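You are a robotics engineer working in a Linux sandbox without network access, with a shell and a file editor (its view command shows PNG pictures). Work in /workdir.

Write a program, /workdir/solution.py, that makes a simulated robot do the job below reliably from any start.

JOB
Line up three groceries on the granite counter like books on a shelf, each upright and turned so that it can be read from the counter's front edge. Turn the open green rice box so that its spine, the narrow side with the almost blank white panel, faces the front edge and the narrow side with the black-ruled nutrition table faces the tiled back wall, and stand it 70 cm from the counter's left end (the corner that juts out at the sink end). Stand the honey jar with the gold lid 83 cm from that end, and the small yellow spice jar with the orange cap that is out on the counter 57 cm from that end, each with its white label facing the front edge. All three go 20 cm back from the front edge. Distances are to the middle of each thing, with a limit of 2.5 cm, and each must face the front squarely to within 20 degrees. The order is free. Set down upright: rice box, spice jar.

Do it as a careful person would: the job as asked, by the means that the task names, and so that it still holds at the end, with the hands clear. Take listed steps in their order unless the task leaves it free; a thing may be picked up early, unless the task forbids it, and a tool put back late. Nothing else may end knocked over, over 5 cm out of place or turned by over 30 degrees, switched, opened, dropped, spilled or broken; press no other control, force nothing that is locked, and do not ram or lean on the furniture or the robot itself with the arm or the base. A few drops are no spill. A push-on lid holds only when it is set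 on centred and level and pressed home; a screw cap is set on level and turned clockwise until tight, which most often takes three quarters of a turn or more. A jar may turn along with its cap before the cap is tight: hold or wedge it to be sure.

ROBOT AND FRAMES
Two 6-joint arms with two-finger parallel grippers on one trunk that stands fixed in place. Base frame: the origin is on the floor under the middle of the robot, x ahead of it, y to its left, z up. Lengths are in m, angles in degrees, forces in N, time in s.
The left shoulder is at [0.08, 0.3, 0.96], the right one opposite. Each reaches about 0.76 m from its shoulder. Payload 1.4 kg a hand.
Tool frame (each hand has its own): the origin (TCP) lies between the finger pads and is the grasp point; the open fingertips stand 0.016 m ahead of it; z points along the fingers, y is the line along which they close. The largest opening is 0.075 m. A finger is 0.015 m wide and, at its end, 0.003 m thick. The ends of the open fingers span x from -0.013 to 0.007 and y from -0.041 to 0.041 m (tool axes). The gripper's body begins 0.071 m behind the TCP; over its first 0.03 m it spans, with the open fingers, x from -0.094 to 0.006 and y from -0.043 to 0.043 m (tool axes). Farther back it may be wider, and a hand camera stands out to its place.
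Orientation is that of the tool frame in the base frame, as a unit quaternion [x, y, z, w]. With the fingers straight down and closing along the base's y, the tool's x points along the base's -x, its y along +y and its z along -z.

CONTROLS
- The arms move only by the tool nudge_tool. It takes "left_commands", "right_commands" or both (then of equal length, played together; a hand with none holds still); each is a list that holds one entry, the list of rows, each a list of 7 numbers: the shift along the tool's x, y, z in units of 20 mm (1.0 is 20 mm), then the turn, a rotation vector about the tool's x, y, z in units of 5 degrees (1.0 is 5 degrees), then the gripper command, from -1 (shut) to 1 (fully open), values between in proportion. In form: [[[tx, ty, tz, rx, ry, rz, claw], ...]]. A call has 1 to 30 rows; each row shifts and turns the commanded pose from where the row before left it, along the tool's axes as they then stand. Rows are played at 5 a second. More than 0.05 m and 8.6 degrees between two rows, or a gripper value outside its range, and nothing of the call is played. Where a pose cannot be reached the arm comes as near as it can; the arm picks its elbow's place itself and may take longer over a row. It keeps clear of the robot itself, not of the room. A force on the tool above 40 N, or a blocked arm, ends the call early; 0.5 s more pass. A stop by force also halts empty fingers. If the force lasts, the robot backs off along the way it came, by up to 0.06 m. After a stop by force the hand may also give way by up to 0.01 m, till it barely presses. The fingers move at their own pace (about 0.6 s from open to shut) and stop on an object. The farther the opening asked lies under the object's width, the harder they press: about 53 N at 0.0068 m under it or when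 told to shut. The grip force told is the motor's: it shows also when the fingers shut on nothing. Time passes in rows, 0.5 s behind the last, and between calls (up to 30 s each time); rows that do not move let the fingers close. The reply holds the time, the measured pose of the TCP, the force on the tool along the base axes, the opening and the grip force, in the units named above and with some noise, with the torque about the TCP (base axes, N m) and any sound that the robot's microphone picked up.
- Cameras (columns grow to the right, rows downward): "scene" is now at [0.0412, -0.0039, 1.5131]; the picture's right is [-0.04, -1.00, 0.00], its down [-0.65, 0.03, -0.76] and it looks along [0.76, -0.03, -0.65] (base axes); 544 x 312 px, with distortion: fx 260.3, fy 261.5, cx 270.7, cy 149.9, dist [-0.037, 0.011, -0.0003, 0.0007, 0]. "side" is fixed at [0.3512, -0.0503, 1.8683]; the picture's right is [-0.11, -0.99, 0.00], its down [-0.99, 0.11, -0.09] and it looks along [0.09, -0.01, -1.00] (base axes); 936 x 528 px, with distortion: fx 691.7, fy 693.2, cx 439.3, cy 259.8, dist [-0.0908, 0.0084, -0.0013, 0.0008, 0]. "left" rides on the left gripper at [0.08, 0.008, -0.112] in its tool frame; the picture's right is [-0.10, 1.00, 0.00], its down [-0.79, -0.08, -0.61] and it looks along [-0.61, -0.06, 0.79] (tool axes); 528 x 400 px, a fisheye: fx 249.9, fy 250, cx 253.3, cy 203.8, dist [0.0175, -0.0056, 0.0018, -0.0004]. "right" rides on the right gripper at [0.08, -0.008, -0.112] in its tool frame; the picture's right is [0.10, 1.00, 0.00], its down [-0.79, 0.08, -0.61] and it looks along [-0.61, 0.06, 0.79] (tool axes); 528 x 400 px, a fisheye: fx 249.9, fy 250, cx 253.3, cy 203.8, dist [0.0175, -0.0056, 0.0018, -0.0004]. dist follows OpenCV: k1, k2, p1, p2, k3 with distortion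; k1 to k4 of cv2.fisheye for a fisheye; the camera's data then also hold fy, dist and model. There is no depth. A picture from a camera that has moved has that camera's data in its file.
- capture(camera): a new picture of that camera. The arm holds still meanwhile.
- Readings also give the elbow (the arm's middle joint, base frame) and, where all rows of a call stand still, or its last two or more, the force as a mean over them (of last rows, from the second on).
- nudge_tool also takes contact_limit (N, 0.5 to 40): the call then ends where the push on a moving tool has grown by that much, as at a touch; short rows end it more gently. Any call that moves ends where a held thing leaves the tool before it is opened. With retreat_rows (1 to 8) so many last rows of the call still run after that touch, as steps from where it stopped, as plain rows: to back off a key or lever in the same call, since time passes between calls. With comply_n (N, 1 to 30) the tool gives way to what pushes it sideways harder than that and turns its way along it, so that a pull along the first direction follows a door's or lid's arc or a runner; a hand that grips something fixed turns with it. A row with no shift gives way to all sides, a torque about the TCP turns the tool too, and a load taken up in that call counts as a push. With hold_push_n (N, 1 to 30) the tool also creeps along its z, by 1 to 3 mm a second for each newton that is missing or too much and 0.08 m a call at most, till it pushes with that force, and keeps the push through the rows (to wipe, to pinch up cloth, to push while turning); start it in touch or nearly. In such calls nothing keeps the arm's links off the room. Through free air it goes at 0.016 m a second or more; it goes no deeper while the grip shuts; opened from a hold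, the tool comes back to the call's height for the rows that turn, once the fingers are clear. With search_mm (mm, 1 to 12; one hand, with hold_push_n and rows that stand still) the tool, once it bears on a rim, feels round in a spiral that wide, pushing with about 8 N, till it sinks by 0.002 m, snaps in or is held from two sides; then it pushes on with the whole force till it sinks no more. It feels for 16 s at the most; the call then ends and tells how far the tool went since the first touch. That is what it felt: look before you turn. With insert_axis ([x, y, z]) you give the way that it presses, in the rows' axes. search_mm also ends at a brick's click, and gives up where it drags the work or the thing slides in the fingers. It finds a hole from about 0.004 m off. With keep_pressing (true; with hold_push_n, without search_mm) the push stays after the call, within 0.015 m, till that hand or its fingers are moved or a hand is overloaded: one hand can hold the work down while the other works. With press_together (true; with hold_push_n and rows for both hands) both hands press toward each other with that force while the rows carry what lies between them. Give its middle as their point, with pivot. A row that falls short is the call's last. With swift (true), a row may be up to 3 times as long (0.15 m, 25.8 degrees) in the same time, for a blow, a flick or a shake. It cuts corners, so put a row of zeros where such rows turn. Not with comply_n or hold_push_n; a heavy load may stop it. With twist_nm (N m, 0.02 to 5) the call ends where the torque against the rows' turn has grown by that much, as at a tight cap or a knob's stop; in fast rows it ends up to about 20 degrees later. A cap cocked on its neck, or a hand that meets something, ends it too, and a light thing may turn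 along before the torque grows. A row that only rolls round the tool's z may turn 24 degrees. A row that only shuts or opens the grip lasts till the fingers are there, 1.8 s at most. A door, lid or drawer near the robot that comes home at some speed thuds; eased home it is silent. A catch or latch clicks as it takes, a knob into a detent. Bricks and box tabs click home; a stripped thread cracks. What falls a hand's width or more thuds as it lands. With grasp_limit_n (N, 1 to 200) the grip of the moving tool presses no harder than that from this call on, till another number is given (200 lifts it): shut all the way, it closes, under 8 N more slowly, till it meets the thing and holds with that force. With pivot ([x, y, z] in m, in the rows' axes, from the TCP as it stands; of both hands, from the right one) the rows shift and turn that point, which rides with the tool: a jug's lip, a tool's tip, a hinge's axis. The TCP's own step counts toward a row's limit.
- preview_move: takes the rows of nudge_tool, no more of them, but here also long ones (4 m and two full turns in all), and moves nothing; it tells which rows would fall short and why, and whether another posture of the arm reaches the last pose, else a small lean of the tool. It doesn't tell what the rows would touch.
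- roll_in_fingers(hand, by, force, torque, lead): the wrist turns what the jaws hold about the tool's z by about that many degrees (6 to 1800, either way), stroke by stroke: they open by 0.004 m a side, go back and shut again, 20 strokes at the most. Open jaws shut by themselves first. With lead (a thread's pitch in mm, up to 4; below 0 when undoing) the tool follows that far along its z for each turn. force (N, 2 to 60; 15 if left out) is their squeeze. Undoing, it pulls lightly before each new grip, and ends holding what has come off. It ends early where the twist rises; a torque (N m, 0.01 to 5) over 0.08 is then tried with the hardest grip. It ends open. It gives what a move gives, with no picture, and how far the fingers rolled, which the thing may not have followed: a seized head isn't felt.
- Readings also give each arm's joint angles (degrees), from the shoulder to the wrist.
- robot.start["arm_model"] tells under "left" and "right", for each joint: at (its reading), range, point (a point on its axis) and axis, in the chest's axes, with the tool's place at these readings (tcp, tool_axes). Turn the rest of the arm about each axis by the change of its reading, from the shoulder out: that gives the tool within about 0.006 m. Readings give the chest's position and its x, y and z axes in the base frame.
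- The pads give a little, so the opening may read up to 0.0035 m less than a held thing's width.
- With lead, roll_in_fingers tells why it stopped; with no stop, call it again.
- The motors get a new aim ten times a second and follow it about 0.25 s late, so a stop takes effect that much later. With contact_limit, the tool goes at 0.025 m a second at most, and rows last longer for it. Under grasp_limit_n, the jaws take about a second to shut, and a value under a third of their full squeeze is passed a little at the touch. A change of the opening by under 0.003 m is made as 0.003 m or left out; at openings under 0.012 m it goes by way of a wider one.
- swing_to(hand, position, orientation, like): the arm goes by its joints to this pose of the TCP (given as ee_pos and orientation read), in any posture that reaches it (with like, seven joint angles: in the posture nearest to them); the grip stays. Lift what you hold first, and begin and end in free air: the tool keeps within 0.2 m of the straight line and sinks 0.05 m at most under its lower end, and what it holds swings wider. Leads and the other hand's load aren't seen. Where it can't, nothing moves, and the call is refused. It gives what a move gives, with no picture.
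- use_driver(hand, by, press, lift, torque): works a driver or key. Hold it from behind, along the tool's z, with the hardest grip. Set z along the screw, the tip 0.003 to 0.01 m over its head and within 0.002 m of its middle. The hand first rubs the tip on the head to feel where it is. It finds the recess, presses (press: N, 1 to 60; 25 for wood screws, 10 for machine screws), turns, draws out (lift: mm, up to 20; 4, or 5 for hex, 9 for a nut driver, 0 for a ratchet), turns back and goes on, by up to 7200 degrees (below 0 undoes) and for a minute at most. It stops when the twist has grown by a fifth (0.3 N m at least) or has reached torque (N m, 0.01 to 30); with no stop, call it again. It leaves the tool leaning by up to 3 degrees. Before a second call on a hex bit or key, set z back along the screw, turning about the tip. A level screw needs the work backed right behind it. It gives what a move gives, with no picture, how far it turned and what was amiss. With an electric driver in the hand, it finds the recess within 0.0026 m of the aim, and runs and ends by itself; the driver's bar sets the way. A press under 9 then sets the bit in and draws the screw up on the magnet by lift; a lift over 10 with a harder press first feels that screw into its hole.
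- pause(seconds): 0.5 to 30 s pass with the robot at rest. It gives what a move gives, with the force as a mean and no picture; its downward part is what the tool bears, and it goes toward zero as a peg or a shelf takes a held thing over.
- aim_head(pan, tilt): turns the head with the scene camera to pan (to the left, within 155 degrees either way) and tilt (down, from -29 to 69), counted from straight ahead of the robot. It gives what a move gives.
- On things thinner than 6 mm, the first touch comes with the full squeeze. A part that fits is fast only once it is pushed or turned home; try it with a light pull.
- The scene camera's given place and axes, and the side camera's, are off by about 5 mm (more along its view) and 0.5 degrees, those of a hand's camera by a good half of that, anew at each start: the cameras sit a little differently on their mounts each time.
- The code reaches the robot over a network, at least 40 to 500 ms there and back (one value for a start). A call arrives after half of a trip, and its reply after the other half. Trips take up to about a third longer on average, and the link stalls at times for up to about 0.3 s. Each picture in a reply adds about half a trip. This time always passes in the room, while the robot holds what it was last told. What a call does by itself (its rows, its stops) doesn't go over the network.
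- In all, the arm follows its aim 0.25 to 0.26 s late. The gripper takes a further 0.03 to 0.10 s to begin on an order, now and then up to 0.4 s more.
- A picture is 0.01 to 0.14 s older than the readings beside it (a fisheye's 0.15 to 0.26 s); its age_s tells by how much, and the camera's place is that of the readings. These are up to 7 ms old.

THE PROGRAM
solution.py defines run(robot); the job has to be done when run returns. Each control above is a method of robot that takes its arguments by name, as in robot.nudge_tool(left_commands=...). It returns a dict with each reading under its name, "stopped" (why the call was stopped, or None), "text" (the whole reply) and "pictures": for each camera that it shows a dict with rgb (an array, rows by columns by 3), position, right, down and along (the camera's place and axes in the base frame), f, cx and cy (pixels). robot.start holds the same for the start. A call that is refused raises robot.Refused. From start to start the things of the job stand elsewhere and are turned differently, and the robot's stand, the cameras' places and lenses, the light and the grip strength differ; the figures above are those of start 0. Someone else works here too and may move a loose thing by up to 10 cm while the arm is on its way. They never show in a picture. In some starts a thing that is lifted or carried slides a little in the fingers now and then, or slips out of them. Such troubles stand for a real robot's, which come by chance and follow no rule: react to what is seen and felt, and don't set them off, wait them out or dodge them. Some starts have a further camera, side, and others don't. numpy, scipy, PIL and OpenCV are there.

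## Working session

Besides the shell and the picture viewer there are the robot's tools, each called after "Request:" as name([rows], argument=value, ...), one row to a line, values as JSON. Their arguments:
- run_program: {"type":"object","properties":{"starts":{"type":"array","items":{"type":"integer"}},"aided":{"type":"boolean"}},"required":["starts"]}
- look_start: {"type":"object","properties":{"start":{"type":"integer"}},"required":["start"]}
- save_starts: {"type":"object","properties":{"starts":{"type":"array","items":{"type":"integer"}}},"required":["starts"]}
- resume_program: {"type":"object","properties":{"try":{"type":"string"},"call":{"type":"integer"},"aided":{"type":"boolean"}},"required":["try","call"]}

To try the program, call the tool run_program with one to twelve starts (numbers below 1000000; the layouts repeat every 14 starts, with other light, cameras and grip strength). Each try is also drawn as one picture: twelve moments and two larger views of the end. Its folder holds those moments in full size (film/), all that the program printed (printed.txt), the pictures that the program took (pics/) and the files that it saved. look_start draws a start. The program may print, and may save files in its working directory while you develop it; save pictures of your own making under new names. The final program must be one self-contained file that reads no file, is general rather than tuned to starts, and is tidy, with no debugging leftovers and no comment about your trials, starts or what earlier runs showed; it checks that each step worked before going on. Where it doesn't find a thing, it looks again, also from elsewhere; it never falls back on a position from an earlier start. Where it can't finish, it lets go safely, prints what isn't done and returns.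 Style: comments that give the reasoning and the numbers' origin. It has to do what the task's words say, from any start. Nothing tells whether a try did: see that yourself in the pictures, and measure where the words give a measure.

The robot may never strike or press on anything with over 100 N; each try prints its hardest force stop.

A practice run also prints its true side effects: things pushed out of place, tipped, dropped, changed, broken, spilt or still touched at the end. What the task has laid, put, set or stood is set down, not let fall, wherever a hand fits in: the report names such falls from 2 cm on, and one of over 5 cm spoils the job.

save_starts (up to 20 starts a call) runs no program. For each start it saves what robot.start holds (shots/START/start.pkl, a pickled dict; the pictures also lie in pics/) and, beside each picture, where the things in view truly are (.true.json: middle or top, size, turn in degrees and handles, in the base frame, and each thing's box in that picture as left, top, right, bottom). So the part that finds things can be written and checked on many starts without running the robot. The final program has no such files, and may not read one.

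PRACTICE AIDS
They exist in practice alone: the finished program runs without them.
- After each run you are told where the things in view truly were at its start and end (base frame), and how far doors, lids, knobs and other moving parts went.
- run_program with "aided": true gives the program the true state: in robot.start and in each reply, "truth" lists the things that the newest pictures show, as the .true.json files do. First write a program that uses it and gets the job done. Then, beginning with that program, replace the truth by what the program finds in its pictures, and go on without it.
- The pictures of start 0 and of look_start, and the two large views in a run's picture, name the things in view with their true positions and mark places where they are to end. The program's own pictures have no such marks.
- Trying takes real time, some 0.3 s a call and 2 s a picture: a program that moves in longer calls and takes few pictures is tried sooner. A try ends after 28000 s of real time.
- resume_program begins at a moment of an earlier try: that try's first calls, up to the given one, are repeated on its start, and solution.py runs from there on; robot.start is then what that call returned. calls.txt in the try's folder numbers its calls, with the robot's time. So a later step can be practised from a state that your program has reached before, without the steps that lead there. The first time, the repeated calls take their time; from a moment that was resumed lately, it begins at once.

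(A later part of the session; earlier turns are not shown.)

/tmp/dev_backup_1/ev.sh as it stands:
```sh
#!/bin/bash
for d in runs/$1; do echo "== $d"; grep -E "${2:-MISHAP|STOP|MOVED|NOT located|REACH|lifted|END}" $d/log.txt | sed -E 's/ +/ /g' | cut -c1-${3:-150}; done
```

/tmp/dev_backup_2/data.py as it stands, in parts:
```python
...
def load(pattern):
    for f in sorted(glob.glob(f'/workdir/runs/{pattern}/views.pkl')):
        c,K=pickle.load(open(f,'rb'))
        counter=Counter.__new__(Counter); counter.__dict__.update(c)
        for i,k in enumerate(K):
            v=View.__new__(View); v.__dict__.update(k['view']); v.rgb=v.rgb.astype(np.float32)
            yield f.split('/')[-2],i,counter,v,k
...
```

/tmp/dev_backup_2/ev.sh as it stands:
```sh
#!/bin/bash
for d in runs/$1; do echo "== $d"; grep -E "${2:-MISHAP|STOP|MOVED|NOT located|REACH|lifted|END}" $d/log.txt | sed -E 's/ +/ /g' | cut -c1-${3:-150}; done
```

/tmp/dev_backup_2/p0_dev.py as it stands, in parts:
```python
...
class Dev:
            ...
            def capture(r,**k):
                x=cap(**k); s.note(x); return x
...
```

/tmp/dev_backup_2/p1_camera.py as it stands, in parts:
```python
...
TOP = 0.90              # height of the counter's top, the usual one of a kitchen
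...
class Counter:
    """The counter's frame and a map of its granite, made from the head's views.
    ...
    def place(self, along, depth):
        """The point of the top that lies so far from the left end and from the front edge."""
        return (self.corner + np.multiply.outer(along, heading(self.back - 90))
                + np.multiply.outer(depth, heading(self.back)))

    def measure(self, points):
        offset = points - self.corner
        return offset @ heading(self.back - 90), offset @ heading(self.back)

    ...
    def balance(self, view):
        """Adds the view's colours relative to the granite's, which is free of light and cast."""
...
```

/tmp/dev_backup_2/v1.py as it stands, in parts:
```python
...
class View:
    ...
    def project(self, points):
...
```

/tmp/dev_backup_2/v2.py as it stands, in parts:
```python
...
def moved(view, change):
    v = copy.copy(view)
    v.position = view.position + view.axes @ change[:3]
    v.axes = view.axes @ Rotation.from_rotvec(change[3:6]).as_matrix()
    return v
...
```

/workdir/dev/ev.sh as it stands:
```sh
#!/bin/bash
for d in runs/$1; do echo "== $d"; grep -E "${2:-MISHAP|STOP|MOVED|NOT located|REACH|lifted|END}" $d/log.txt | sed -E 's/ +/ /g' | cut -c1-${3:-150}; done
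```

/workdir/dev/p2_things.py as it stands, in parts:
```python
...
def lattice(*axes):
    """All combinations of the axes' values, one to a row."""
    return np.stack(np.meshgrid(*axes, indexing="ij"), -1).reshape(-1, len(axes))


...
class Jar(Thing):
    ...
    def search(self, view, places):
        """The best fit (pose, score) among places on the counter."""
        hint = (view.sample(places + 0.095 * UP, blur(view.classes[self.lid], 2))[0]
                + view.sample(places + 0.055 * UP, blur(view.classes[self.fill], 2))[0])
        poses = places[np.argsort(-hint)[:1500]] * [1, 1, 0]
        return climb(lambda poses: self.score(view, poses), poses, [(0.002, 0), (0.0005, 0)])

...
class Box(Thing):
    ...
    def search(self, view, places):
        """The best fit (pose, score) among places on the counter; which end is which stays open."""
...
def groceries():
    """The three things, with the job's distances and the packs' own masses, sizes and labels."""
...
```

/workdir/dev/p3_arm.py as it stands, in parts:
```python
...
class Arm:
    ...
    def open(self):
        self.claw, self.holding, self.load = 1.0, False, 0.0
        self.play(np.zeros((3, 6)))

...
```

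```bash
cd /workdir && cp /tmp/final_v1.py solution.py; ls runs | tail -2; dev/ev.sh '021*' 'inspect|(left|right) az|MISHAP|STOP|MOVED|lifted|carried|press|shut|NOT' 200
```

```text
021_start2007
021_start2008
== runs/021_start2007
 13.8 rice box left az -92 -> 0 tilt 70 to [0.544 0.055] 180 via [0.466 0.04 0.5 ]
 50.8 inspect rice box [ 0.466 0.025 87.8 ] 0.62 err -2.9 1.7 -2 ruling 0.005049296
 50.8 rice box left az -92 -> 0 tilt 70 to [0.544 0.055] 180 via [0.465 0.04 0.5 ]
 58.6 inspect rice box [ 0.465 0.024 87.8 ] 0.58 err -3.9 1.2 -2 ruling 0.0060201446
 65.2 shut 0.0476 16.1 [ 0.488 1.084 -3.063]
 68.8 lifted [-0.312 1.684 -1.363] 0.0476
 80.8 NOT located (11, 15)
 80.8 carried [-2.012 1.702 -1.563] 0.0476 ([0.546, 0.052, 1.004], 1.0, 3, 0.916)
 91.2 press -1.2 [-0.4 -0.8 -2.8] 0.0474
 99.6 inspect rice box [ 0.544 0.052 -180.257] 0.58 err -1.3 1.5 1 ruling 0.005566837
 99.6 honey jar right az -34 -> 70 tilt 50 to [ 0.551 -0.075] 180 via [ 0.536 -0.1 0.5 ]
124.5 inspect honey jar [ 0.521 -0.125] 76.0 0.84 err -0.1 0.9 -1
124.5 honey jar right az -34 -> 70 tilt 50 to [ 0.551 -0.075] 180 via [ 0.536 -0.1 0.5 ]
131.0 inspect honey jar [ 0.521 -0.125] 76.0 0.79 err 0.4 0.9 -1
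136.1 shut 0.0685 27.1 [0.24 0.033 1.508]
139.9 lifted [0.54 0.933 0.208] 0.0685
151.2 carried [-1.987 -0.116 -7.348] 0.0685 ([0.551, -0.076, 0.96], -90.0, 2, 0.911)
168.5 press -1.9 [-1.6 -0.2 -3.1] 0.0683
176.2 inspect honey jar [ 0.55 -0.078] 179.0 0.67 err -1.7 2.1 0
176.2 spice jar left az -22 -> -20 tilt 50 to [0.551 0.185] 180 via [0.537 0.257 0.5 ]
194.8 inspect spice jar [0.523 0.328] 174.0 0.98 err -0.2 0.9 -1
194.8 spice jar left az -26 -> -20 tilt 50 to [0.551 0.185] 180 via [0.537 0.257 0.5 ]
202.6 inspect spice jar [0.523 0.328] 174.0 0.99 err -0.2 0.9 -1
210.3 shut 0.0414 27.4 [ 0.515 0.842 -0.864]
213.3 lifted [-0.385 0.642 -7.164] 0.0414
224.5 carried [0.406 0.075 3.057] 0.0414 ([0.55, 0.183, 0.974], -90.0, 1, 0.924)
235.3 press -1.4 [-4. 0.3 -7. ] 0.0414
236.7 press -1.8 [-0.3 -0.6 -0.4] 0.0414
244.9 inspect spice jar [0.543 0.185] 179.0 0.98 err -0.5 0.8 -1
== runs/021_start2008
 12.4 rice box left az -89 -> 0 tilt 62 to [ 0.544 -0.046] 180 via [ 0.46 -0.079 0.5 ]
 40.5 inspect rice box [ 0.458 -0.11 91.4 ] 0.68 err 2.2 1.6 1 ruling 0.0029210947
 40.5 rice box left az -89 -> 0 tilt 62 to [ 0.544 -0.046] 180 via [ 0.461 -0.078 0.5 ]
 44.7 inspect rice box [ 0.459 -0.11 91.4 ] 0.63 err 2.7 2.1 1 ruling 0.0038749657
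 50.7 shut 0.0473 15.7 [-0.452 -1.37 1.344]
 54.1 lifted [-1.152 1.53 -3.156] 0.0473
 62.6 NOT located (51, 54)
 62.6 carried [-2.626 -0.719 0.144] 0.047 ([0.536, -0.044, 0.999], -1.0, 3, 0.911)
 69.9 press 3.4 [-3.9 -0.5 -5. ] 0.0473
 70.9 press 3.4 [-0.5 -0.4 0. ] 0.047
 78.2 inspect rice box [ 0.537 -0.045 -180.46 ] 0.6 err 0.6 1.5 2 ruling 0.0041560666
 78.2 honey jar right az 20 -> 5 tilt 50 to [ 0.551 -0.176] 180 via [ 0.532 -0.227 0.5 ]
 96.8 inspect honey jar [ 0.511 -0.278] 197.0 0.7 err 0.3 0.1 1
 96.8 honey jar right az 22 -> 5 tilt 50 to [ 0.551 -0.176] 180 via [ 0.531 -0.227 0.5 ]
101.2 inspect honey jar [ 0.511 -0.278] 197.0 0.74 err 0.3 0.1 1
104.8 shut 0.0689 26.8 [1.09 1.352 0.754]
108.4 lifted [-0.71 -0.648 -6.446] 0.0689
117.7 NOT located (36, 36)
117.7 carried [-0.147 1.027 6.354] 0.0683 ([0.548, -0.179, 0.971], -94.0, 1, 0.923)
127.9 press 1.5 [-2.4 -0.2 -4.5] 0.0683
128.9 press 1.2 [-0.1 0.3 -0.3] 0.0683
135.9 inspect honey jar [ 0.545 -0.178] 177.0 0.83 err 0.8 0.6 1
135.9 spice jar left az -64 -> 10 tilt 50 to [0.551 0.084] 110 via [0.535 0.158 0.5 ]
154.3 inspect spice jar [0.519 0.232] 34.0 0.97 err 0.0 -0.9 -1
154.3 spice jar left az -66 -> 10 tilt 50 to [0.551 0.084] 110 via [0.535 0.158 0.5 ]
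158.8 inspect spice jar [0.52 0.232] 36.0 0.92 err 0.5 -1.4 1
163.6 shut 0.0417 26.7 [-0.462 0.063 -1.911]
166.0 lifted [-0.462 0.163 -2.011] 0.0417
174.3 carried [2.132 1.997 6.278] 0.037 ([0.539, 0.087, 0.951], -165.0, 3, 0.899)
178.9 press 25.3 [-0.1 0.1 -0.9] 0.037
185.4 inspect spice jar [0.541 0.081] 105.0 1.0 err 0.0 -0.9 1
185.4 spice jar left az -75 -> 0 tilt 50 to [0.551 0.084] 180 via [0.546 0.082 0.5 ]
196.6 inspect spice jar [0.541 0.081] 103.0 1.05 err -0.5 -0.9 -1
196.6 spice jar left az -77 -> 0 tilt 50 to [0.551 0.084] 180 via [0.546 0.082 0.5 ]
201.0 inspect spice jar [0.541 0.081] 104.0 0.96 err 0.0 -0.9 0
205.8 shut 0.0426 26.3 [-1.984 -0.663 -1.921]
208.0 lifted [-1.284 1.237 -0.321] 0.0426
215.3 carried [ 4.574 0.195 12.32 ] 0.0375 ([0.546, 0.086, 0.95], -88.0, 0, 0.9)
220.2 press 31.8 [-0.2 0.6 -0.7] 0.0375
227.2 inspect spice jar [0.549 0.085] 181.0 0.99 err 0.8 -0.2 -1
```

```bash
cd /workdir && sed -n '48,100p' runs/020_start2007/calls.txt | tr '\n' ';'; ls runs/020_start2007/pics | grep png | tr '\n' ' '; ls runs/020_start2007/film; cat runs/020_start2007/pics/0[67]*right.json | head -c 900
```

```text
48 99.0 s capture;49 104.3 s nudge_tool;50 108.9 s nudge_tool;51 110.1 s swing_to;52 116.4 s nudge_tool;53 116.8 s capture;54 120.6 s nudge_tool;55 121.0 s capture;56 123.6 s pause;57 124.0 s capture;58 126.2 s nudge_tool;59 128.4 s nudge_tool;60 129.9 s pause;61 130.3 s capture;62 132.7 s nudge_tool;63 134.7 s nudge_tool;64 138.6 s nudge_tool;65 140.1 s nudge_tool;66 142.0 s nudge_tool;67 144.3 s nudge_tool;68 146.7 s nudge_tool;69 149.1 s nudge_tool;70 150.9 s nudge_tool;71 152.7 s nudge_tool;72 154.5 s nudge_tool;73 157.4 s nudge_tool;74 164.2 s nudge_tool;75 164.7 s capture;76 172.0 s nudge_tool;77 172.4 s capture;78 176.4 s nudge_tool;79 176.9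 s capture;80 179.4 s pause;81 179.8 s capture;82 181.9 s nudge_tool;83 184.2 s nudge_tool;84 185.7 s pause;85 186.1 s capture;86 188.6 s nudge_tool;87 190.7 s nudge_tool;88 194.6 s nudge_tool;89 196.0 s nudge_tool;90 202.9 s nudge_tool;91 204.4 s pause;92 204.9 s capture;93 207.4 s nudge_tool;94 209.4 s nudge_tool;95 211.4 s nudge_tool;96 213.2 s nudge_tool;97 216.7 s nudge_tool;98 218.5 s nudge_tool;99 220.3 s nudge_tool;100 223.0 s nudge_tool;000_left.png 000_right.png 000_scene.png 000_side.png 008_scene.png 010_scene.png 012_scene.png 014_scene.png 016_scene.png 018_scene.png 020_scene.png 024_scene.png 026_scene.png 028_left.png 034_left.png 046_left.png 059_left.png 067_scene.png 069_scene.png 071_right.png 076_right.png 094_scene.png 096_scene.png 098_scene.png 100_right.png 104_right.png 113_right.png 124_right.png 128_scene.png 130_scene.png 132_left.png 136_left.png 147_left.png 159_left.png 161_scene.png 00_0s.png
01_18s.png
02_29s.png
03_47s.png
04_73s.png
05_97s.png
06_117s.png
07_147s.png
08_172s.png
09_217s.png
10_254s.png
11_296s.png
{"position": [0.3449, -0.0161, 1.0277], "right": [0.5032, 0.8611, -0.0728], "down": [0.0757, 0.04, 0.9963], "along": [0.8608, -0.5068, -0.045], "f": 249.9, "cx": 253.3, "cy": 203.8, "fy": 250.0, "dist": [0.0175, -0.0056, 0.0018, -0.0004], "model": "fisheye", "age_s": 0.201}{"position": [0.3746, -0.0319, 0.9962], "right": [0.5118, 0.8589, -0.0178], "down": [0.0549, -0.012, 0.9985], "along": [0.8574, -0.512, -0.0533], "f": 249.9, "cx": 253.3, "cy": 203.8, "fy": 250.0, "dist": [0.0175, -0.0056, 0.0018, -0.0004], "model": "fisheye", "age_s": 0.232}
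```

View /workdir/runs/020_start2007/film.png

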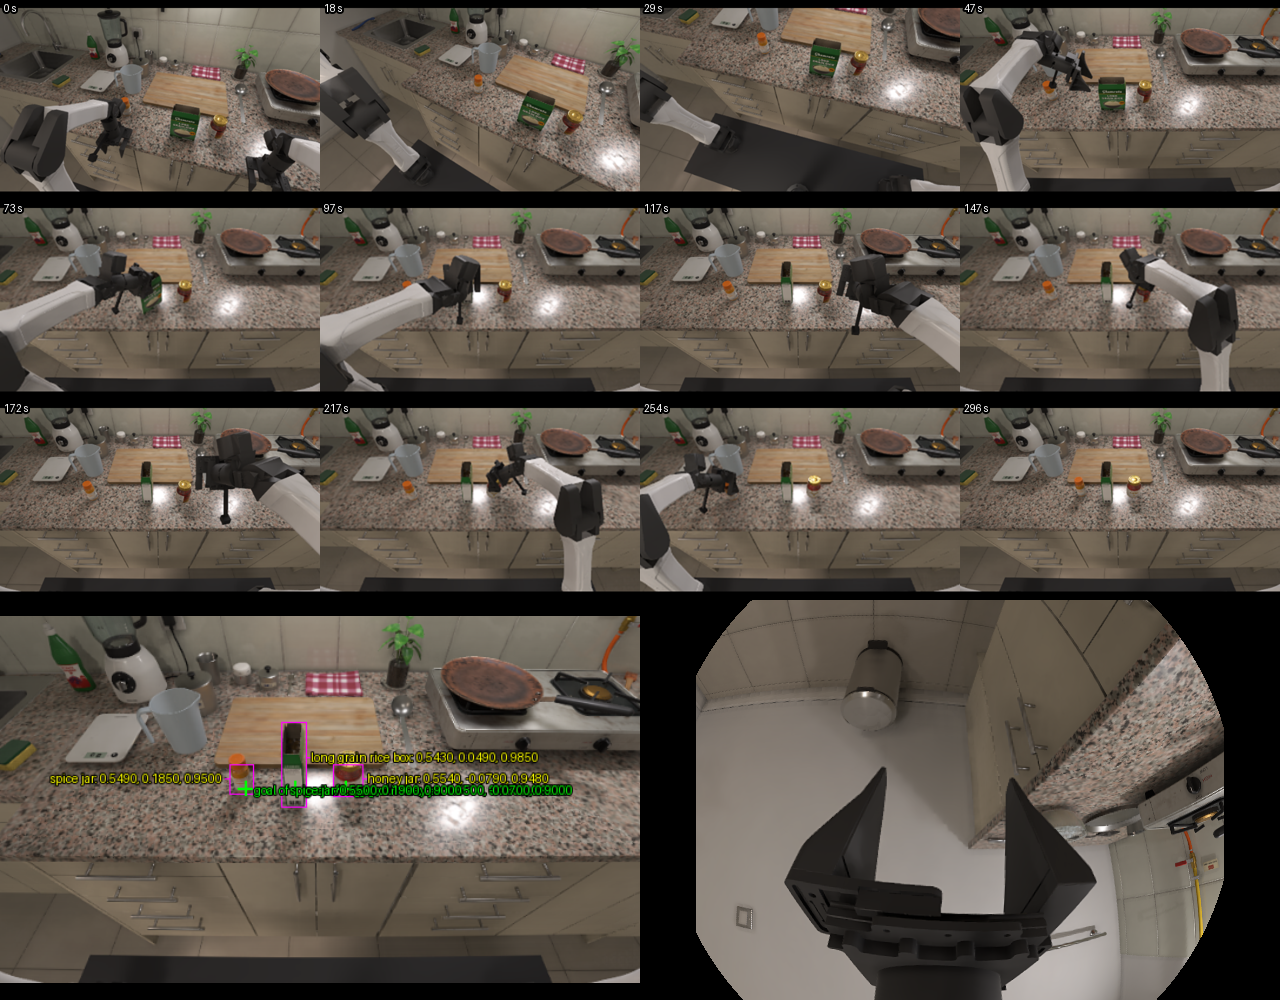

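```bash
cd /workdir && cat > solution.py <<'EOF'
def run(robot):
    s = robot.start
    print(s["right_ee_pos"], s["right_grip_width"], s["right_grasp_force"], s["right_ft_force"])
    r = robot.capture(camera="right")
    print([(t["name"], t.get("centre"), t.get("foot_top_z"), t.get("tilt")) for t in r.get("truth", []) if "honey" in t["name"]])
EOF
```

```text
(no output)
```

Request:
resume_program(try="020_start2007", call=69, aided=true)

```text
start 2007: the program ran to its end; ended at 150 s after 1 calls; force stops 0; side effects: honey jar/cap is still touched; picture: runs/022_start2007/film.png
truly, at the start (base frame, m): long grain rice box middle [0.469, 0.023, 0.985], turned -90.0 degrees; counter front strip top [0.48, -0.25, 0.9], turned -90.0 degrees; honey jar middle [0.521, -0.126, 0.948], turned 167.0 degrees; spice jar middle [0.523, 0.327, 0.95], turned -95.0 degrees; lid middle [0.523, 0.327, 0.994], turned -95.0 degrees; lid middle [0.521, -0.126, 0.992], turned 167.0 degrees; top left drawer unit drawer middle [0.593, 0.49, 0.78], slid to 0.0 (shut 0.0, open 0.475); top right drawer unit drawer middle [0.593, -0.5, 0.78], slid to 0.0 (shut 0.0, open 0.475); right pan cupboard door middle [0.394, -0.121, 0.511], turned to 0.0 degrees (shut 0.0, open 108.0); left pan cupboard door middle [0.394, 0.121, 0.511], turned to 0.0 degrees (shut 0.0, open 108.0); second left drawer unit drawer middle [0.593, 0.49, 0.636], slid to 0.0 (shut 0.0, open 0.475); second right drawer unit drawer middle [0.593, -0.5, 0.636], slid to 0.0 (shut 0.0, open 0.475); water jug middle [0.72, 0.39, 0.972], turned 110.0 degrees; left stove knob middle [0.654, -0.56, 0.958], turned to 0.0 degrees (shut 0.0, open 165.0); kitchen scale tare button middle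 [0.654, 0.565, 0.919], slid to -0.0 (shut 0.0, open 0.002)
truly, at the end (base frame, m): long grain rice box middle [0.543, 0.049, 0.985], turned 0.0 degrees; counter front strip top [0.48, -0.25, 0.9], turned -90.0 degrees; honey jar middle [0.522, -0.123, 0.948], turned 172.0 degrees; spice jar middle [0.523, 0.327, 0.95], turned -95.0 degrees; lid middle [0.522, -0.123, 0.992], turned 172.0 degrees; steel ladle middle [0.768, -0.271, 0.916], turned -2.0 degrees; bamboo board middle [0.778, 0.046, 0.909], turned -90.0 degrees; top right drawer unit drawer middle [0.593, -0.5, 0.78], slid to 0.0 (shut 0.0, open 0.475); left stove knob middle [0.654, -0.56, 0.958], turned to 0.0 degrees (shut 0.0, open 165.0)
truly, parts that move: top left drawer unit drawer slides from 0 (shut) to 475 (open) mm: 0 at the start, 0 to 0 on the way, 0 at the end; top right drawer unit drawer slides from 0 (shut) to 475 (open) mm: 0 at the start, 0 to 0 on the way, 0 at the end; right pan cupboard door turns from 0 (shut) to 108 (open) degrees: 0 at the start, 0 to 0 on the way, 0 at the end; left pan cupboard door turns from 0 (shut) to 108 (open) degrees: 0 at the start, 0 to 0 on the way, 0 at the end; second left drawer unit drawer slides from 0 (shut) to 475 (open) mm: 0 at the start, 0 to 0 on the way, 0 at the end; second right drawer unit drawer slides from 0 (shut) to 475 (open) mm: 0 at the start, 0 to 0 on the way, 0 at the end; left stove knob turns from 0 (shut) to 165 (open) degrees: 0 at the start, 0 to 0 on the way, 0 at the end; kitchen scale tare button slides from 0 (shut) to 2 (open) mm: -0 at the start, -0 to -0 on the way, -0 at the end
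[0.5274, -0.1236, 0.9956] 0.057 26.6 [3.8, 3.3, 5.1]
[('honey jar', [0.522, -0.123, 0.948], [0.9, 0.996], 0)]
```

```bash
cd /workdir && cp /tmp/final_v1.py solution.py
```

```text
(no output)
```

Request:
run_program(starts=[2009,2010,2011,2012,2013,2014,2015])

```text
start 2009: the program ran to its end; ended at 218 s after 119 calls; force stops 0; side effects: none; picture: runs/023_start2009/film.png
truly, at the start (base frame, m): long grain rice box middle [0.501, -0.052, 0.985], turned -90.0 degrees; counter front strip top [0.48, -0.35, 0.9], turned -90.0 degrees; honey jar middle [0.547, -0.299, 0.948], turned -136.0 degrees; spice jar middle [0.54, 0.217, 0.95], turned -56.0 degrees; lid middle [0.547, -0.299, 0.992], turned -136.0 degrees; lid middle [0.54, 0.217, 0.994], turned -56.0 degrees; top left drawer unit drawer middle [0.593, 0.39, 0.78], slid to 0.0 (shut 0.0, open 0.475); kitchen scale tare button middle [0.654, 0.465, 0.919], slid to -0.0 (shut 0.0, open 0.002); second left drawer unit drawer middle [0.593, 0.39, 0.636], slid to 0.0 (shut 0.0, open 0.475); right pan cupboard door middle [0.394, -0.221, 0.511], turned to 0.0 degrees (shut 0.0, open 108.0); water jug middle [0.72, 0.29, 0.972], turned 110.0 degrees; top right drawer unit drawer middle [0.593, -0.6, 0.78], slid to 0.0 (shut 0.0, open 0.475)
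truly, at the end (base frame, m): long grain rice box middle [0.545, -0.048, 0.985], turned -1.0 degrees; counter front strip top [0.48, -0.35, 0.9], turned -90.0 degrees; honey jar middle [0.553, -0.179, 0.948], turned -89.0 degrees; spice jar middle [0.549, 0.084, 0.95], turned -87.0 degrees
truly, parts that move: top left drawer unit drawer slides from 0 (shut) to 475 (open) mm: 0 at the start, 0 to 0 on the way, 0 at the end; kitchen scale tare button slides from 0 (shut) to 2 (open) mm: -0 at the start, -0 to -0 on the way, -0 at the end; second left drawer unit drawer slides from 0 (shut) to 475 (open) mm: 0 at the start, 0 to 0 on the way, 0 at the end; right pan cupboard door turns from 0 (shut) to 108 (open) degrees: 0 at the start, 0 to 0 on the way, 0 at the end; top right drawer unit drawer slides from 0 (shut) to 475 (open) mm: 0 at the start, 0 to 0 on the way, 0 at the end; left stove knob turns from 0 (shut) to 165 (open) degrees: 0 at the start, 0 to 0 on the way, 0 at the end; second right drawer unit drawer slides from 0 (shut) to 475 (open) mm: 0 at the start, 0 to 0 on the way, 0 at the end
Done: the rice box stands 69.4 cm from the left end and 19.4 cm from the front edge, turned by 0 degrees.
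Done: the honey jar stands 82.7 cm from the left end and 20.1 cm from the front edge, turned by 1 degrees.
Done: the spice jar stands 56.4 cm from the left end and 19.8 cm from the front edge, turned by 1 degrees.

start 2010: the program ran to its end; ended at 241 s after 123 calls; force stops 0; side effects: none; picture: runs/023_start2010/film.png
truly, at the start (base frame, m): long grain rice box middle [0.501, -0.105, 0.985], turned -90.0 degrees; counter front strip top [0.48, -0.35, 0.9], turned -90.0 degrees; honey jar middle [0.549, -0.248, 0.948], turned -120.0 degrees; spice jar middle [0.572, 0.231, 0.95], turned 55.0 degrees; lid middle [0.549, -0.248, 0.992], turned -120.0 degrees; lid middle [0.572, 0.231, 0.994], turned 55.0 degrees; top left drawer unit drawer middle [0.593, 0.39, 0.78], slid to 0.0 (shut 0.0, open 0.475); kitchen scale tare button middle [0.654, 0.465, 0.919], slid to -0.0 (shut 0.0, open 0.002); second left drawer unit drawer middle [0.593, 0.39, 0.636], slid to 0.0 (shut 0.0, open 0.475); right pan cupboard door middle [0.394, -0.221, 0.511], turned to 0.0 degrees (shut 0.0, open 108.0); top right drawer unit drawer middle [0.593, -0.6, 0.78], slid to 0.0 (shut 0.0, open 0.475); water jug middle [0.72, 0.29, 0.972], turned 110.0 degrees
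truly, at the end (base frame, m): long grain rice box middle [0.543, -0.045, 0.985], turned 0.0 degrees; counter front strip top [0.48, -0.35, 0.9], turned -90.0 degrees; honey jar middle [0.544, -0.177, 0.948], turned -90.0 degrees; spice jar middle [0.555, 0.083, 0.95], turned -82.0 degrees
truly, parts that move: top left drawer unit drawer slides from 0 (shut) to 475 (open) mm: 0 at the start, 0 to 0 on the way, 0 at the end; kitchen scale tare button slides from 0 (shut) to 2 (open) mm: -0 at the start, -0 to -0 on the way, -0 at the end; second left drawer unit drawer slides from 0 (shut) to 475 (open) mm: 0 at the start, 0 to 0 on the way, 0 at the end; right pan cupboard door turns from 0 (shut) to 108 (open) degrees: 0 at the start, 0 to 0 on the way, 0 at the end; top right drawer unit drawer slides from 0 (shut) to 475 (open) mm: 0 at the start, 0 to 0 on the way, 0 at the end; left stove knob turns from 0 (shut) to 165 (open) degrees: 0 at the start, 0 to 0 on the way, 0 at the end; blender speed dial turns from 0 (shut) to 120 (open) degrees: 0 at the start, 0 to 0 on the way, 0 at the end
Done: the rice box stands 69.2 cm from the left end and 19.3 cm from the front edge, turned by 0 degrees.
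Done: the honey jar stands 82.3 cm from the left end and 19.4 cm from the front edge, turned by 2 degrees.
Done: the spice jar stands 56.4 cm from the left end and 20.5 cm from the front edge, turned by 9 degrees.

start 2011: the program ran to its end; ended at 211 s after 120 calls; force stops 0; side effects: none; picture: runs/023_start2011/film.png
truly, at the start (base frame, m): long grain rice box middle [0.442, 0.003, 0.985], turned -90.0 degrees; counter front strip top [0.48, -0.3, 0.9], turned -90.0 degrees; honey jar middle [0.511, -0.273, 0.948], turned -12.0 degrees; spice jar middle [0.536, 0.272, 0.95], turned -143.0 degrees; lid middle [0.511, -0.273, 0.992], turned -12.0 degrees; lid middle [0.536, 0.272, 0.994], turned -143.0 degrees; top left drawer unit drawer middle [0.593, 0.44, 0.78], slid to 0.0 (shut 0.0, open 0.475); top right drawer unit drawer middle [0.593, -0.55, 0.78], slid to 0.0 (shut 0.0, open 0.475); right pan cupboard door middle [0.394, -0.171, 0.511], turned to 0.0 degrees (shut 0.0, open 108.0); second left drawer unit drawer middle [0.593, 0.44, 0.636], slid to 0.0 (shut 0.0, open 0.475); kitchen scale tare button middle [0.654, 0.515, 0.919], slid to -0.0 (shut 0.0, open 0.002); water jug middle [0.72, 0.34, 0.972], turned 110.0 degrees; left pan cupboard door middle [0.394, 0.071, 0.511], turned to 0.0 degrees (shut 0.0, open 108.0)
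truly, at the end (base frame, m): long grain rice box middle [0.543, 0.002, 0.985], turned 0.0 degrees; counter front strip top [0.48, -0.3, 0.9], turned -90.0 degrees; honey jar middle [0.541, -0.127, 0.948], turned -90.0 degrees; spice jar middle [0.544, 0.132, 0.95], turned -89.0 degrees
truly, parts that move: top left drawer unit drawer slides from 0 (shut) to 475 (open) mm: 0 at the start, 0 to 0 on the way, 0 at the end; top right drawer unit drawer slides from 0 (shut) to 475 (open) mm: 0 at the start, 0 to 0 on the way, 0 at the end; right pan cupboard door turns from 0 (shut) to 108 (open) degrees: 0 at the start, 0 to 0 on the way, 0 at the end; second left drawer unit drawer slides from 0 (shut) to 475 (open) mm: 0 at the start, 0 to 0 on the way, 0 at the end; kitchen scale tare button slides from 0 (shut) to 2 (open) mm: -0 at the start, -0 to -0 on the way, -0 at the end; left pan cupboard door turns from 0 (shut) to 108 (open) degrees: 0 at the start, 0 to 0 on the way, 0 at the end; left stove knob turns from 0 (shut) to 165 (open) degrees: 0 at the start, 0 to 0 on the way, 0 at the end; second right drawer unit drawer slides from 0 (shut) to 475 (open) mm: 0 at the start, 0 to 0 on the way, 0 at the end
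Done: the rice box stands 69.5 cm from the left end and 19.2 cm from the front edge, turned by 1 degrees.
Done: the honey jar stands 82.4 cm from the left end and 19.0 cm from the front edge, turned by -0 degrees.
Done: the spice jar stands 56.5 cm from the left end and 19.3 cm from the front edge, turned by 1 degrees.

start 2012: the program ran to its end; ended at 272 s after 166 calls; force stops 0; side effects: none; picture: runs/023_start2012/film.png
truly, at the start (base frame, m): long grain rice box middle [0.469, -0.14, 0.985], turned -90.0 degrees; counter front strip top [0.48, -0.4, 0.9], turned -90.0 degrees; honey jar middle [0.547, -0.388, 0.948], turned -105.0 degrees; spice jar middle [0.562, 0.179, 0.95], turned 150.0 degrees; lid middle [0.547, -0.388, 0.992], turned -105.0 degrees; lid middle [0.562, 0.179, 0.994], turned 150.0 degrees; top left drawer unit drawer middle [0.593, 0.34, 0.78], slid to 0.0 (shut 0.0, open 0.475); kitchen scale tare button middle [0.654, 0.415, 0.919], slid to -0.0 (shut 0.0, open 0.002); second left drawer unit drawer middle [0.593, 0.34, 0.636], slid to 0.0 (shut 0.0, open 0.475); right pan cupboard door middle [0.394, -0.271, 0.511], turned to 0.0 degrees (shut 0.0, open 108.0); water jug middle [0.72, 0.24, 0.972], turned 110.0 degrees
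truly, at the end (base frame, m): long grain rice box middle [0.545, -0.098, 0.985], turned 0.0 degrees; counter front strip top [0.48, -0.4, 0.9], turned -90.0 degrees; honey jar middle [0.554, -0.223, 0.948], turned -90.0 degrees; spice jar middle [0.54, 0.033, 0.95], turned -91.0 degrees
truly, parts that move: top left drawer unit drawer slides from 0 (shut) to 475 (open) mm: 0 at the start, 0 to 0 on the way, 0 at the end; kitchen scale tare button slides from 0 (shut) to 2 (open) mm: -0 at the start, -0 to -0 on the way, -0 at the end; second left drawer unit drawer slides from 0 (shut) to 475 (open) mm: 0 at the start, 0 to 0 on the way, 0 at the end; right pan cupboard door turns from 0 (shut) to 108 (open) degrees: 0 at the start, 0 to 0 on the way, 0 at the end; left stove knob turns from 0 (shut) to 165 (open) degrees: 0 at the start, 0 to 0 on the way, 0 at the end; top right drawer unit drawer slides from 0 (shut) to 475 (open) mm: 0 at the start, 0 to 0 on the way, 0 at the end; second right drawer unit drawer slides from 0 (shut) to 475 (open) mm: 0 at the start, 0 to 0 on the way, 0 at the end; blender speed dial turns from 0 (shut) to 120 (open) degrees: 0 at the start, 0 to 0 on the way, 0 at the end
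Done: the rice box stands 69.6 cm from the left end and 19.5 cm from the front edge, turned by -1 degrees.
Done: the honey jar stands 82.1 cm from the left end and 20.1 cm from the front edge, turned by 1 degrees.
Done: the spice jar stands 56.5 cm from the left end and 18.9 cm from the front edge, turned by -1 degrees.

start 2013: the program ran to its end; ended at 268 s after 143 calls; force stops 0; side effects: none; picture: runs/023_start2013/film.png
truly, at the start (base frame, m): long grain rice box middle [0.495, -0.173, 0.985], turned -90.0 degrees; counter front strip top [0.48, -0.35, 0.9], turned -90.0 degrees; honey jar middle [0.542, -0.39, 0.948], turned -172.0 degrees; spice jar middle [0.516, 0.22, 0.95], turned -137.0 degrees; lid middle [0.516, 0.22, 0.994], turned -137.0 degrees; lid middle [0.542, -0.39, 0.992], turned -172.0 degrees; top left drawer unit drawer middle [0.593, 0.39, 0.78], slid to 0.0 (shut 0.0, open 0.475); kitchen scale tare button middle [0.654, 0.465, 0.919], slid to -0.0 (shut 0.0, open 0.002); right pan cupboard door middle [0.394, -0.221, 0.511], turned to 0.0 degrees (shut 0.0, open 108.0); second left drawer unit drawer middle [0.593, 0.39, 0.636], slid to 0.0 (shut 0.0, open 0.475); top right drawer unit drawer middle [0.593, -0.6, 0.78], slid to 0.0 (shut 0.0, open 0.475); water jug middle [0.72, 0.29, 0.972], turned 110.0 degrees
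truly, at the end (base frame, m): long grain rice box middle [0.542, -0.046, 0.985], turned 0.0 degrees; counter front strip top [0.48, -0.35, 0.9], turned -90.0 degrees; honey jar middle [0.552, -0.176, 0.948], turned -92.0 degrees; spice jar middle [0.543, 0.085, 0.95], turned -87.0 degrees
truly, parts that move: top left drawer unit drawer slides from 0 (shut) to 475 (open) mm: 0 at the start, 0 to 0 on the way, 0 at the end; kitchen scale tare button slides from 0 (shut) to 2 (open) mm: -0 at the start, -0 to -0 on the way, -0 at the end; right pan cupboard door turns from 0 (shut) to 108 (open) degrees: 0 at the start, 0 to 0 on the way, 0 at the end; second left drawer unit drawer slides from 0 (shut) to 475 (open) mm: 0 at the start, 0 to 0 on the way, 0 at the end; top right drawer unit drawer slides from 0 (shut) to 475 (open) mm: 0 at the start, 0 to 0 on the way, 0 at the end; left stove knob turns from 0 (shut) to 165 (open) degrees: 0 at the start, 0 to 0 on the way, 0 at the end; second right drawer unit drawer slides from 0 (shut) to 475 (open) mm: 0 at the start, 0 to 0 on the way, 0 at the end
Done: the rice box stands 69.2 cm from the left end and 19.0 cm from the front edge, turned by 1 degrees.
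Done: the honey jar stands 82.2 cm from the left end and 20.1 cm from the front edge, turned by -0 degrees.
Done: the spice jar stands 56.2 cm from the left end and 19.3 cm from the front edge, turned by 2 degrees.

start 2014: the program ran to its end; ended at 247 s after 134 calls; force stops 0; side effects: none; picture: runs/023_start2014/film.png
truly, at the start (base frame, m): long grain rice box middle [0.459, -0.067, 0.985], turned -90.0 degrees; counter front strip top [0.48, -0.35, 0.9], turned -90.0 degrees; honey jar middle [0.528, -0.249, 0.948], turned 173.0 degrees; spice jar middle [0.511, 0.214, 0.95], turned -96.0 degrees; lid middle [0.511, 0.214, 0.994], turned -96.0 degrees; lid middle [0.528, -0.249, 0.992], turned 173.0 degrees; top left drawer unit drawer middle [0.593, 0.39, 0.78], slid to 0.0 (shut 0.0, open 0.475); kitchen scale tare button middle [0.654, 0.465, 0.919], slid to -0.0 (shut 0.0, open 0.002); second left drawer unit drawer middle [0.593, 0.39, 0.636], slid to 0.0 (shut 0.0, open 0.475); right pan cupboard door middle [0.394, -0.221, 0.511], turned to 0.0 degrees (shut 0.0, open 108.0); water jug middle [0.72, 0.29, 0.972], turned 110.0 degrees; top right drawer unit drawer middle [0.593, -0.6, 0.78], slid to 0.0 (shut 0.0, open 0.475)
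truly, at the end (base frame, m): long grain rice box middle [0.545, -0.051, 0.985], turned -1.0 degrees; counter front strip top [0.48, -0.35, 0.9], turned -90.0 degrees; honey jar middle [0.548, -0.177, 0.948], turned -87.0 degrees; spice jar middle [0.551, 0.084, 0.95], turned -88.0 degrees
truly, parts that move: top left drawer unit drawer slides from 0 (shut) to 475 (open) mm: 0 at the start, 0 to 0 on the way, 0 at the end; kitchen scale tare button slides from 0 (shut) to 2 (open) mm: -0 at the start, -0 to -0 on the way, -0 at the end; second left drawer unit drawer slides from 0 (shut) to 475 (open) mm: 0 at the start, 0 to 0 on the way, 0 at the end; right pan cupboard door turns from 0 (shut) to 108 (open) degrees: 0 at the start, 0 to 0 on the way, 0 at the end; top right drawer unit drawer slides from 0 (shut) to 475 (open) mm: 0 at the start, 0 to 0 on the way, 0 at the end; left stove knob turns from 0 (shut) to 165 (open) degrees: 0 at the start, 0 to 0 on the way, 0 at the end
Looking again: the right arm was stopped: stopped in row 13 (right hand): the held thing left the tool; the commanded pose is now the measured one.
Done: the rice box stands 69.7 cm from the left end and 19.3 cm from the front edge, turned by -0 degrees.
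Done: the honey jar stands 82.3 cm from the left end and 19.7 cm from the front edge, turned by 4 degrees.
Done: the spice jar stands 56.2 cm from the left end and 19.9 cm from the front edge, turned by -0 degrees.

start 2015: the program ran to its end; ended at 312 s after 170 calls; force stops 0; side effects: none; picture: runs/023_start2015/film.png
truly, at the start (base frame, m): long grain rice box middle [0.503, 0.018, 0.985], turned -90.0 degrees; counter front strip top [0.48, -0.3, 0.9], turned -90.0 degrees; honey jar middle [0.559, -0.342, 0.948], turned 157.0 degrees; spice jar middle [0.552, 0.289, 0.95], turned 169.0 degrees; lid middle [0.552, 0.289, 0.994], turned 169.0 degrees; lid middle [0.559, -0.342, 0.992], turned 157.0 degrees; top left drawer unit drawer middle [0.593, 0.44, 0.78], slid to 0.0 (shut 0.0, open 0.475); top right drawer unit drawer middle [0.593, -0.55, 0.78], slid to 0.0 (shut 0.0, open 0.475); right pan cupboard door middle [0.394, -0.171, 0.511], turned to 0.0 degrees (shut 0.0, open 108.0); second left drawer unit drawer middle [0.593, 0.44, 0.636], slid to 0.0 (shut 0.0, open 0.475); kitchen scale tare button middle [0.654, 0.515, 0.919], slid to -0.0 (shut 0.0, open 0.002); water jug middle [0.72, 0.34, 0.972], turned 110.0 degrees
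truly, at the end (base frame, m): long grain rice box middle [0.543, 0.003, 0.985], turned -2.0 degrees; counter front strip top [0.48, -0.3, 0.9], turned -90.0 degrees; honey jar middle [0.553, -0.125, 0.948], turned -89.0 degrees; spice jar middle [0.547, 0.13, 0.95], turned -88.0 degrees
truly, parts that move: top left drawer unit drawer slides from 0 (shut) to 475 (open) mm: 0 at the start, 0 to 0 on the way, 0 at the end; top right drawer unit drawer slides from 0 (shut) to 475 (open) mm: 0 at the start, 0 to 0 on the way, 0 at the end; right pan cupboard door turns from 0 (shut) to 108 (open) degrees: 0 at the start, 0 to 0 on the way, 0 at the end; second left drawer unit drawer slides from 0 (shut) to 475 (open) mm: 0 at the start, 0 to 0 on the way, 0 at the end; kitchen scale tare button slides from 0 (shut) to 2 (open) mm: -0 at the start, -0 to -0 on the way, -0 at the end; left stove knob turns from 0 (shut) to 165 (open) degrees: 0 at the start, 0 to 0 on the way, 0 at the end; second right drawer unit drawer slides from 0 (shut) to 475 (open) mm: 0 at the start, 0 to 0 on the way, 0 at the end; blender speed dial turns from 0 (shut) to 120 (open) degrees: 0 at the start, 0 to 0 on the way, 0 at the end
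Done: the rice box stands 69.2 cm from the left end and 19.2 cm from the front edge, turned by -1 degrees.
Done: the honey jar stands 82.1 cm from the left end and 20.1 cm from the front edge, turned by 0 degrees.
Done: the spice jar stands 56.7 cm from the left end and 19.6 cm from the front edge, turned by 0 degrees.
```

```bash
cd /workdir && cat > dev/endmont.py <<'EOF'
import sys,glob,json,numpy as np,cv2
sys.path.insert(0,'/workdir')
from solution import View
from PIL import Image
tiles=[]
for d in sorted(sum((glob.glob('/workdir/runs/'+g) for g in sys.argv[1:]),[])):
    f=sorted(glob.glob(d+'/pics/*_scene.png'))[-1]
    p=json.load(open(f[:-3]+'json')); p['rgb']=np.array(Image.open(f).convert('RGB')); v=View(p)
    g=v.rgb; green=(g[...,1]>1.25*g[...,0]+4)&(g[...,1]>1.1*g[...,2])
    lay=int(d.split('start')[-1])%14
    sy={2:-.3,3:-.25,5:-.25,9:-.3,10:-.4,13:-.3}.get(lay,-.35); sx=.5 if lay==2 else .55
    c=v.project(np.array([sx,sy+.305,.96]))[0].astype(int)
    t=cv2.getRectSubPix(p['rgb'],(150,90),(float(c[0]),float(c[1])))
    t=cv2.resize(t,None,fx=2.2,fy=2.2,interpolation=cv2.INTER_CUBIC)
    cv2.putText(t,d.split('start')[-1],(4,16),0,.55,(255,255,0),2); tiles.append(t)
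while len(tiles)%4: tiles.append(0*tiles[0])
Image.fromarray(np.vstack([np.hstack(tiles[i:i+4]) for i in range(0,len(tiles),4)])).save('/tmp/m.png')
EOF
python3 dev/endmont.py '020*' '023*'; python3 - <<'EOF'
import numpy as np
# strip x, strip y, box, honey, spice (true ends as reported)
R=[(.48,-.35,.541,-.053,.558,-.178,.551,.089),(.48,-.35,.542,-.048,.547,-.175,.547,.089),(.43,-.3,.486,.002,.498,-.129,.501,.134),(.48,-.25,.544,.055,.554,-.073,.546,.189),(.48,-.35,.538,-.045,.549,-.179,.548,.082),(.48,-.25,.543,.049,.554,-.079,.549,.185),(.48,-.35,.539,-.046,.549,-.179,.549,.087),
(.48,-.35,.545,-.048,.553,-.179,.549,.084),(.48,-.35,.543,-.045,.544,-.177,.555,.083),(.48,-.3,.543,.002,.541,-.127,.544,.132),(.48,-.4,.545,-.098,.554,-.223,.54,.033),(.48,-.35,.542,-.046,.552,-.176,.543,.085),(.48,-.35,.545,-.051,.548,-.177,.551,.084),(.48,-.3,.543,.003,.553,-.125,.547,.13)]
R=np.array(R)
for i,(n,dy) in enumerate((('box',.31),('honey',.18),('spice',.44))):
    ex=R[:,2+2*i]-R[:,0]-.07; ey=R[:,3+2*i]-R[:,1]-dy
    print(n,'from mark max %.1f mm'%(np.hypot(ex,ey).max()*1e3),'from words max %.1f mm'%(np.hypot(ex,ey+.015).max()*1e3))
EOF
```

```text
box from mark max 16.1 mm from words max 15.7 mm
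honey from mark max 11.4 mm from words max 12.6 mm
spice from mark max 12.2 mm from words max 14.6 mm
```

View /tmp/m.png

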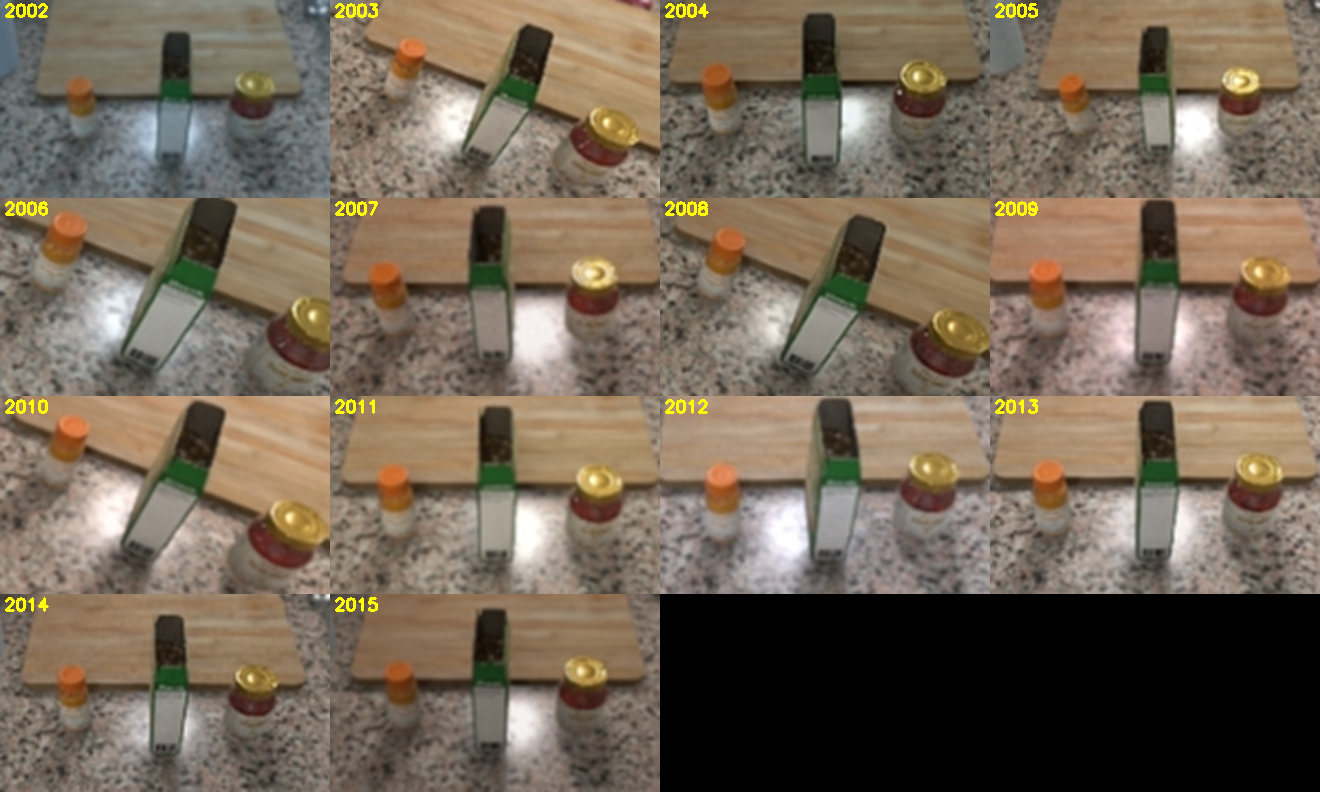

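```bash
cd /workdir && cat > dev/t_end.py <<'EOF'
import sys,glob,json,numpy as np
sys.path.insert(0,'/workdir')
from solution import *
from PIL import Image
from multiprocessing import Pool
def load(f):
    p=json.load(open(f[:-3]+'json')); p['rgb']=np.array(Image.open(f).convert('RGB')); return View(p)
def one(d):
    fs=sorted(glob.glob(d+'/pics/*_scene.png'))
    c=Counter([load(f) for f in fs[1:7]])
    hands=sorted(glob.glob(d+'/pics/*_left.png')+glob.glob(d+'/pics/*_right.png'),key=lambda f:f.split('/')[-1])
    last=hands[-1].split('/')[-1][:3]
    anywhere=c.place(*lattice(np.arange(0,1.5,0.005),np.arange(0.01,0.4,0.005)).T)
    out=d[-4:]
    for f in [fs[7]]+[f for f in fs if f.split('/')[-1][:3]>last]:
        v=c.balance(load(f).moved(c.mount)); out+=' |'
        for t in groceries():
            p,s=t.search(v,anywhere); a,b=c.measure(np.array([*p[:2],TOP])); out+=f' {t.name[0]} {s:.2f} ({a*100:.1f},{b*100:.1f})'
    return out
if __name__=='__main__':
    for o in Pool(4).map(one,sorted(sum((glob.glob('/workdir/runs/'+g) for g in sys.argv[1:]),[]))): print(o)
EOF
python3 dev/t_end.py '020*' '023*'
```

```text
2002 | r 0.72 (72.7,15.2) h 0.68 (85.6,16.4) s 0.66 (41.9,17.3) | r 0.53 (69.9,18.8) h 0.70 (82.6,20.9) s 0.60 (55.8,20.3)
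2003 | r 0.84 (68.3,11.7) h 0.50 (105.6,19.7) s 0.66 (43.6,18.0) | r 0.28 (0.1,19.7) h 0.62 (82.2,19.7) s 0.62 (55.8,19.8) | r 0.54 (69.4,19.0) h 0.69 (82.2,19.7) s 0.63 (55.8,19.8)
2004 | r 0.85 (78.6,15.8) h 0.71 (104.0,19.3) s 0.69 (41.5,17.4) | r 0.62 (69.3,18.4) h 0.64 (82.5,19.8) s 0.61 (56.1,20.0)
2005 | r 0.82 (74.4,12.6) h 0.60 (104.5,16.0) s 0.66 (43.6,17.2) | r 0.56 (69.1,19.0) h 0.63 (82.2,20.5) s 0.57 (55.8,19.7)
2006 | r 0.74 (76.7,15.8) h 0.68 (103.9,19.9) s 0.70 (43.1,19.4) | r 0.30 (0.1,19.7) h 0.64 (82.6,20.0) s 0.66 (56.4,19.9) | r 0.55 (69.0,18.6) h 0.68 (82.5,19.9) s 0.66 (56.4,19.9)
2007 | r 0.81 (72.3,11.8) h 0.72 (87.4,16.9) s 0.70 (41.9,17.4) | r 0.52 (69.7,18.9) h 0.65 (82.7,20.2) s 0.61 (56.1,19.9)
2008 | r 0.70 (75.7,10.4) h 0.77 (92.5,16.1) s 0.65 (41.4,16.8) | r 0.31 (0.2,19.5) h 0.60 (82.7,19.9) s 0.64 (55.9,19.9) | r 0.55 (69.1,18.5) h 0.67 (82.4,19.9) s 0.65 (55.9,19.9)
2009 | r 0.83 (69.8,15.0) h 0.80 (94.7,19.6) s 0.69 (43.0,19.2) | r 0.52 (69.3,19.2) h 0.71 (82.8,20.3) s 0.65 (56.3,20.0)
2010 | r 0.78 (75.1,14.9) h 0.77 (89.5,20.0) s 0.65 (41.5,22.2) | r 0.29 (0.3,19.5) h 0.69 (82.3,19.5) s 0.61 (56.3,20.5) | r 0.56 (69.1,19.0) h 0.73 (82.3,19.5) s 0.62 (56.4,20.5)
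2011 | r 0.77 (69.3,9.2) h 0.66 (97.0,16.0) s 0.69 (42.4,18.7) | r 0.53 (69.3,19.0) h 0.68 (82.4,19.1) s 0.63 (56.4,19.5)
2012 | r 0.70 (73.8,11.8) h 0.72 (98.7,19.6) s 0.65 (41.9,21.3) | r 0.51 (69.6,19.2) h 0.70 (82.2,20.4) s 0.60 (56.5,19.1)
2013 | r 0.75 (82.0,14.5) h 0.67 (103.7,19.1) s 0.70 (42.6,16.7) | r 0.58 (69.2,18.9) h 0.71 (82.3,20.3) s 0.63 (56.1,19.5)
2014 | r 0.80 (71.3,10.6) h 0.69 (89.7,17.7) s 0.70 (43.2,16.0) | r 0.56 (69.6,19.2) h 0.63 (82.5,19.8) s 0.63 (56.2,20.0)
2015 | r 0.83 (67.9,15.4) h 0.66 (104.0,21.0) s 0.63 (40.7,20.3) | r 0.53 (69.3,19.0) h 0.68 (82.4,20.3) s 0.60 (56.6,19.9)
```

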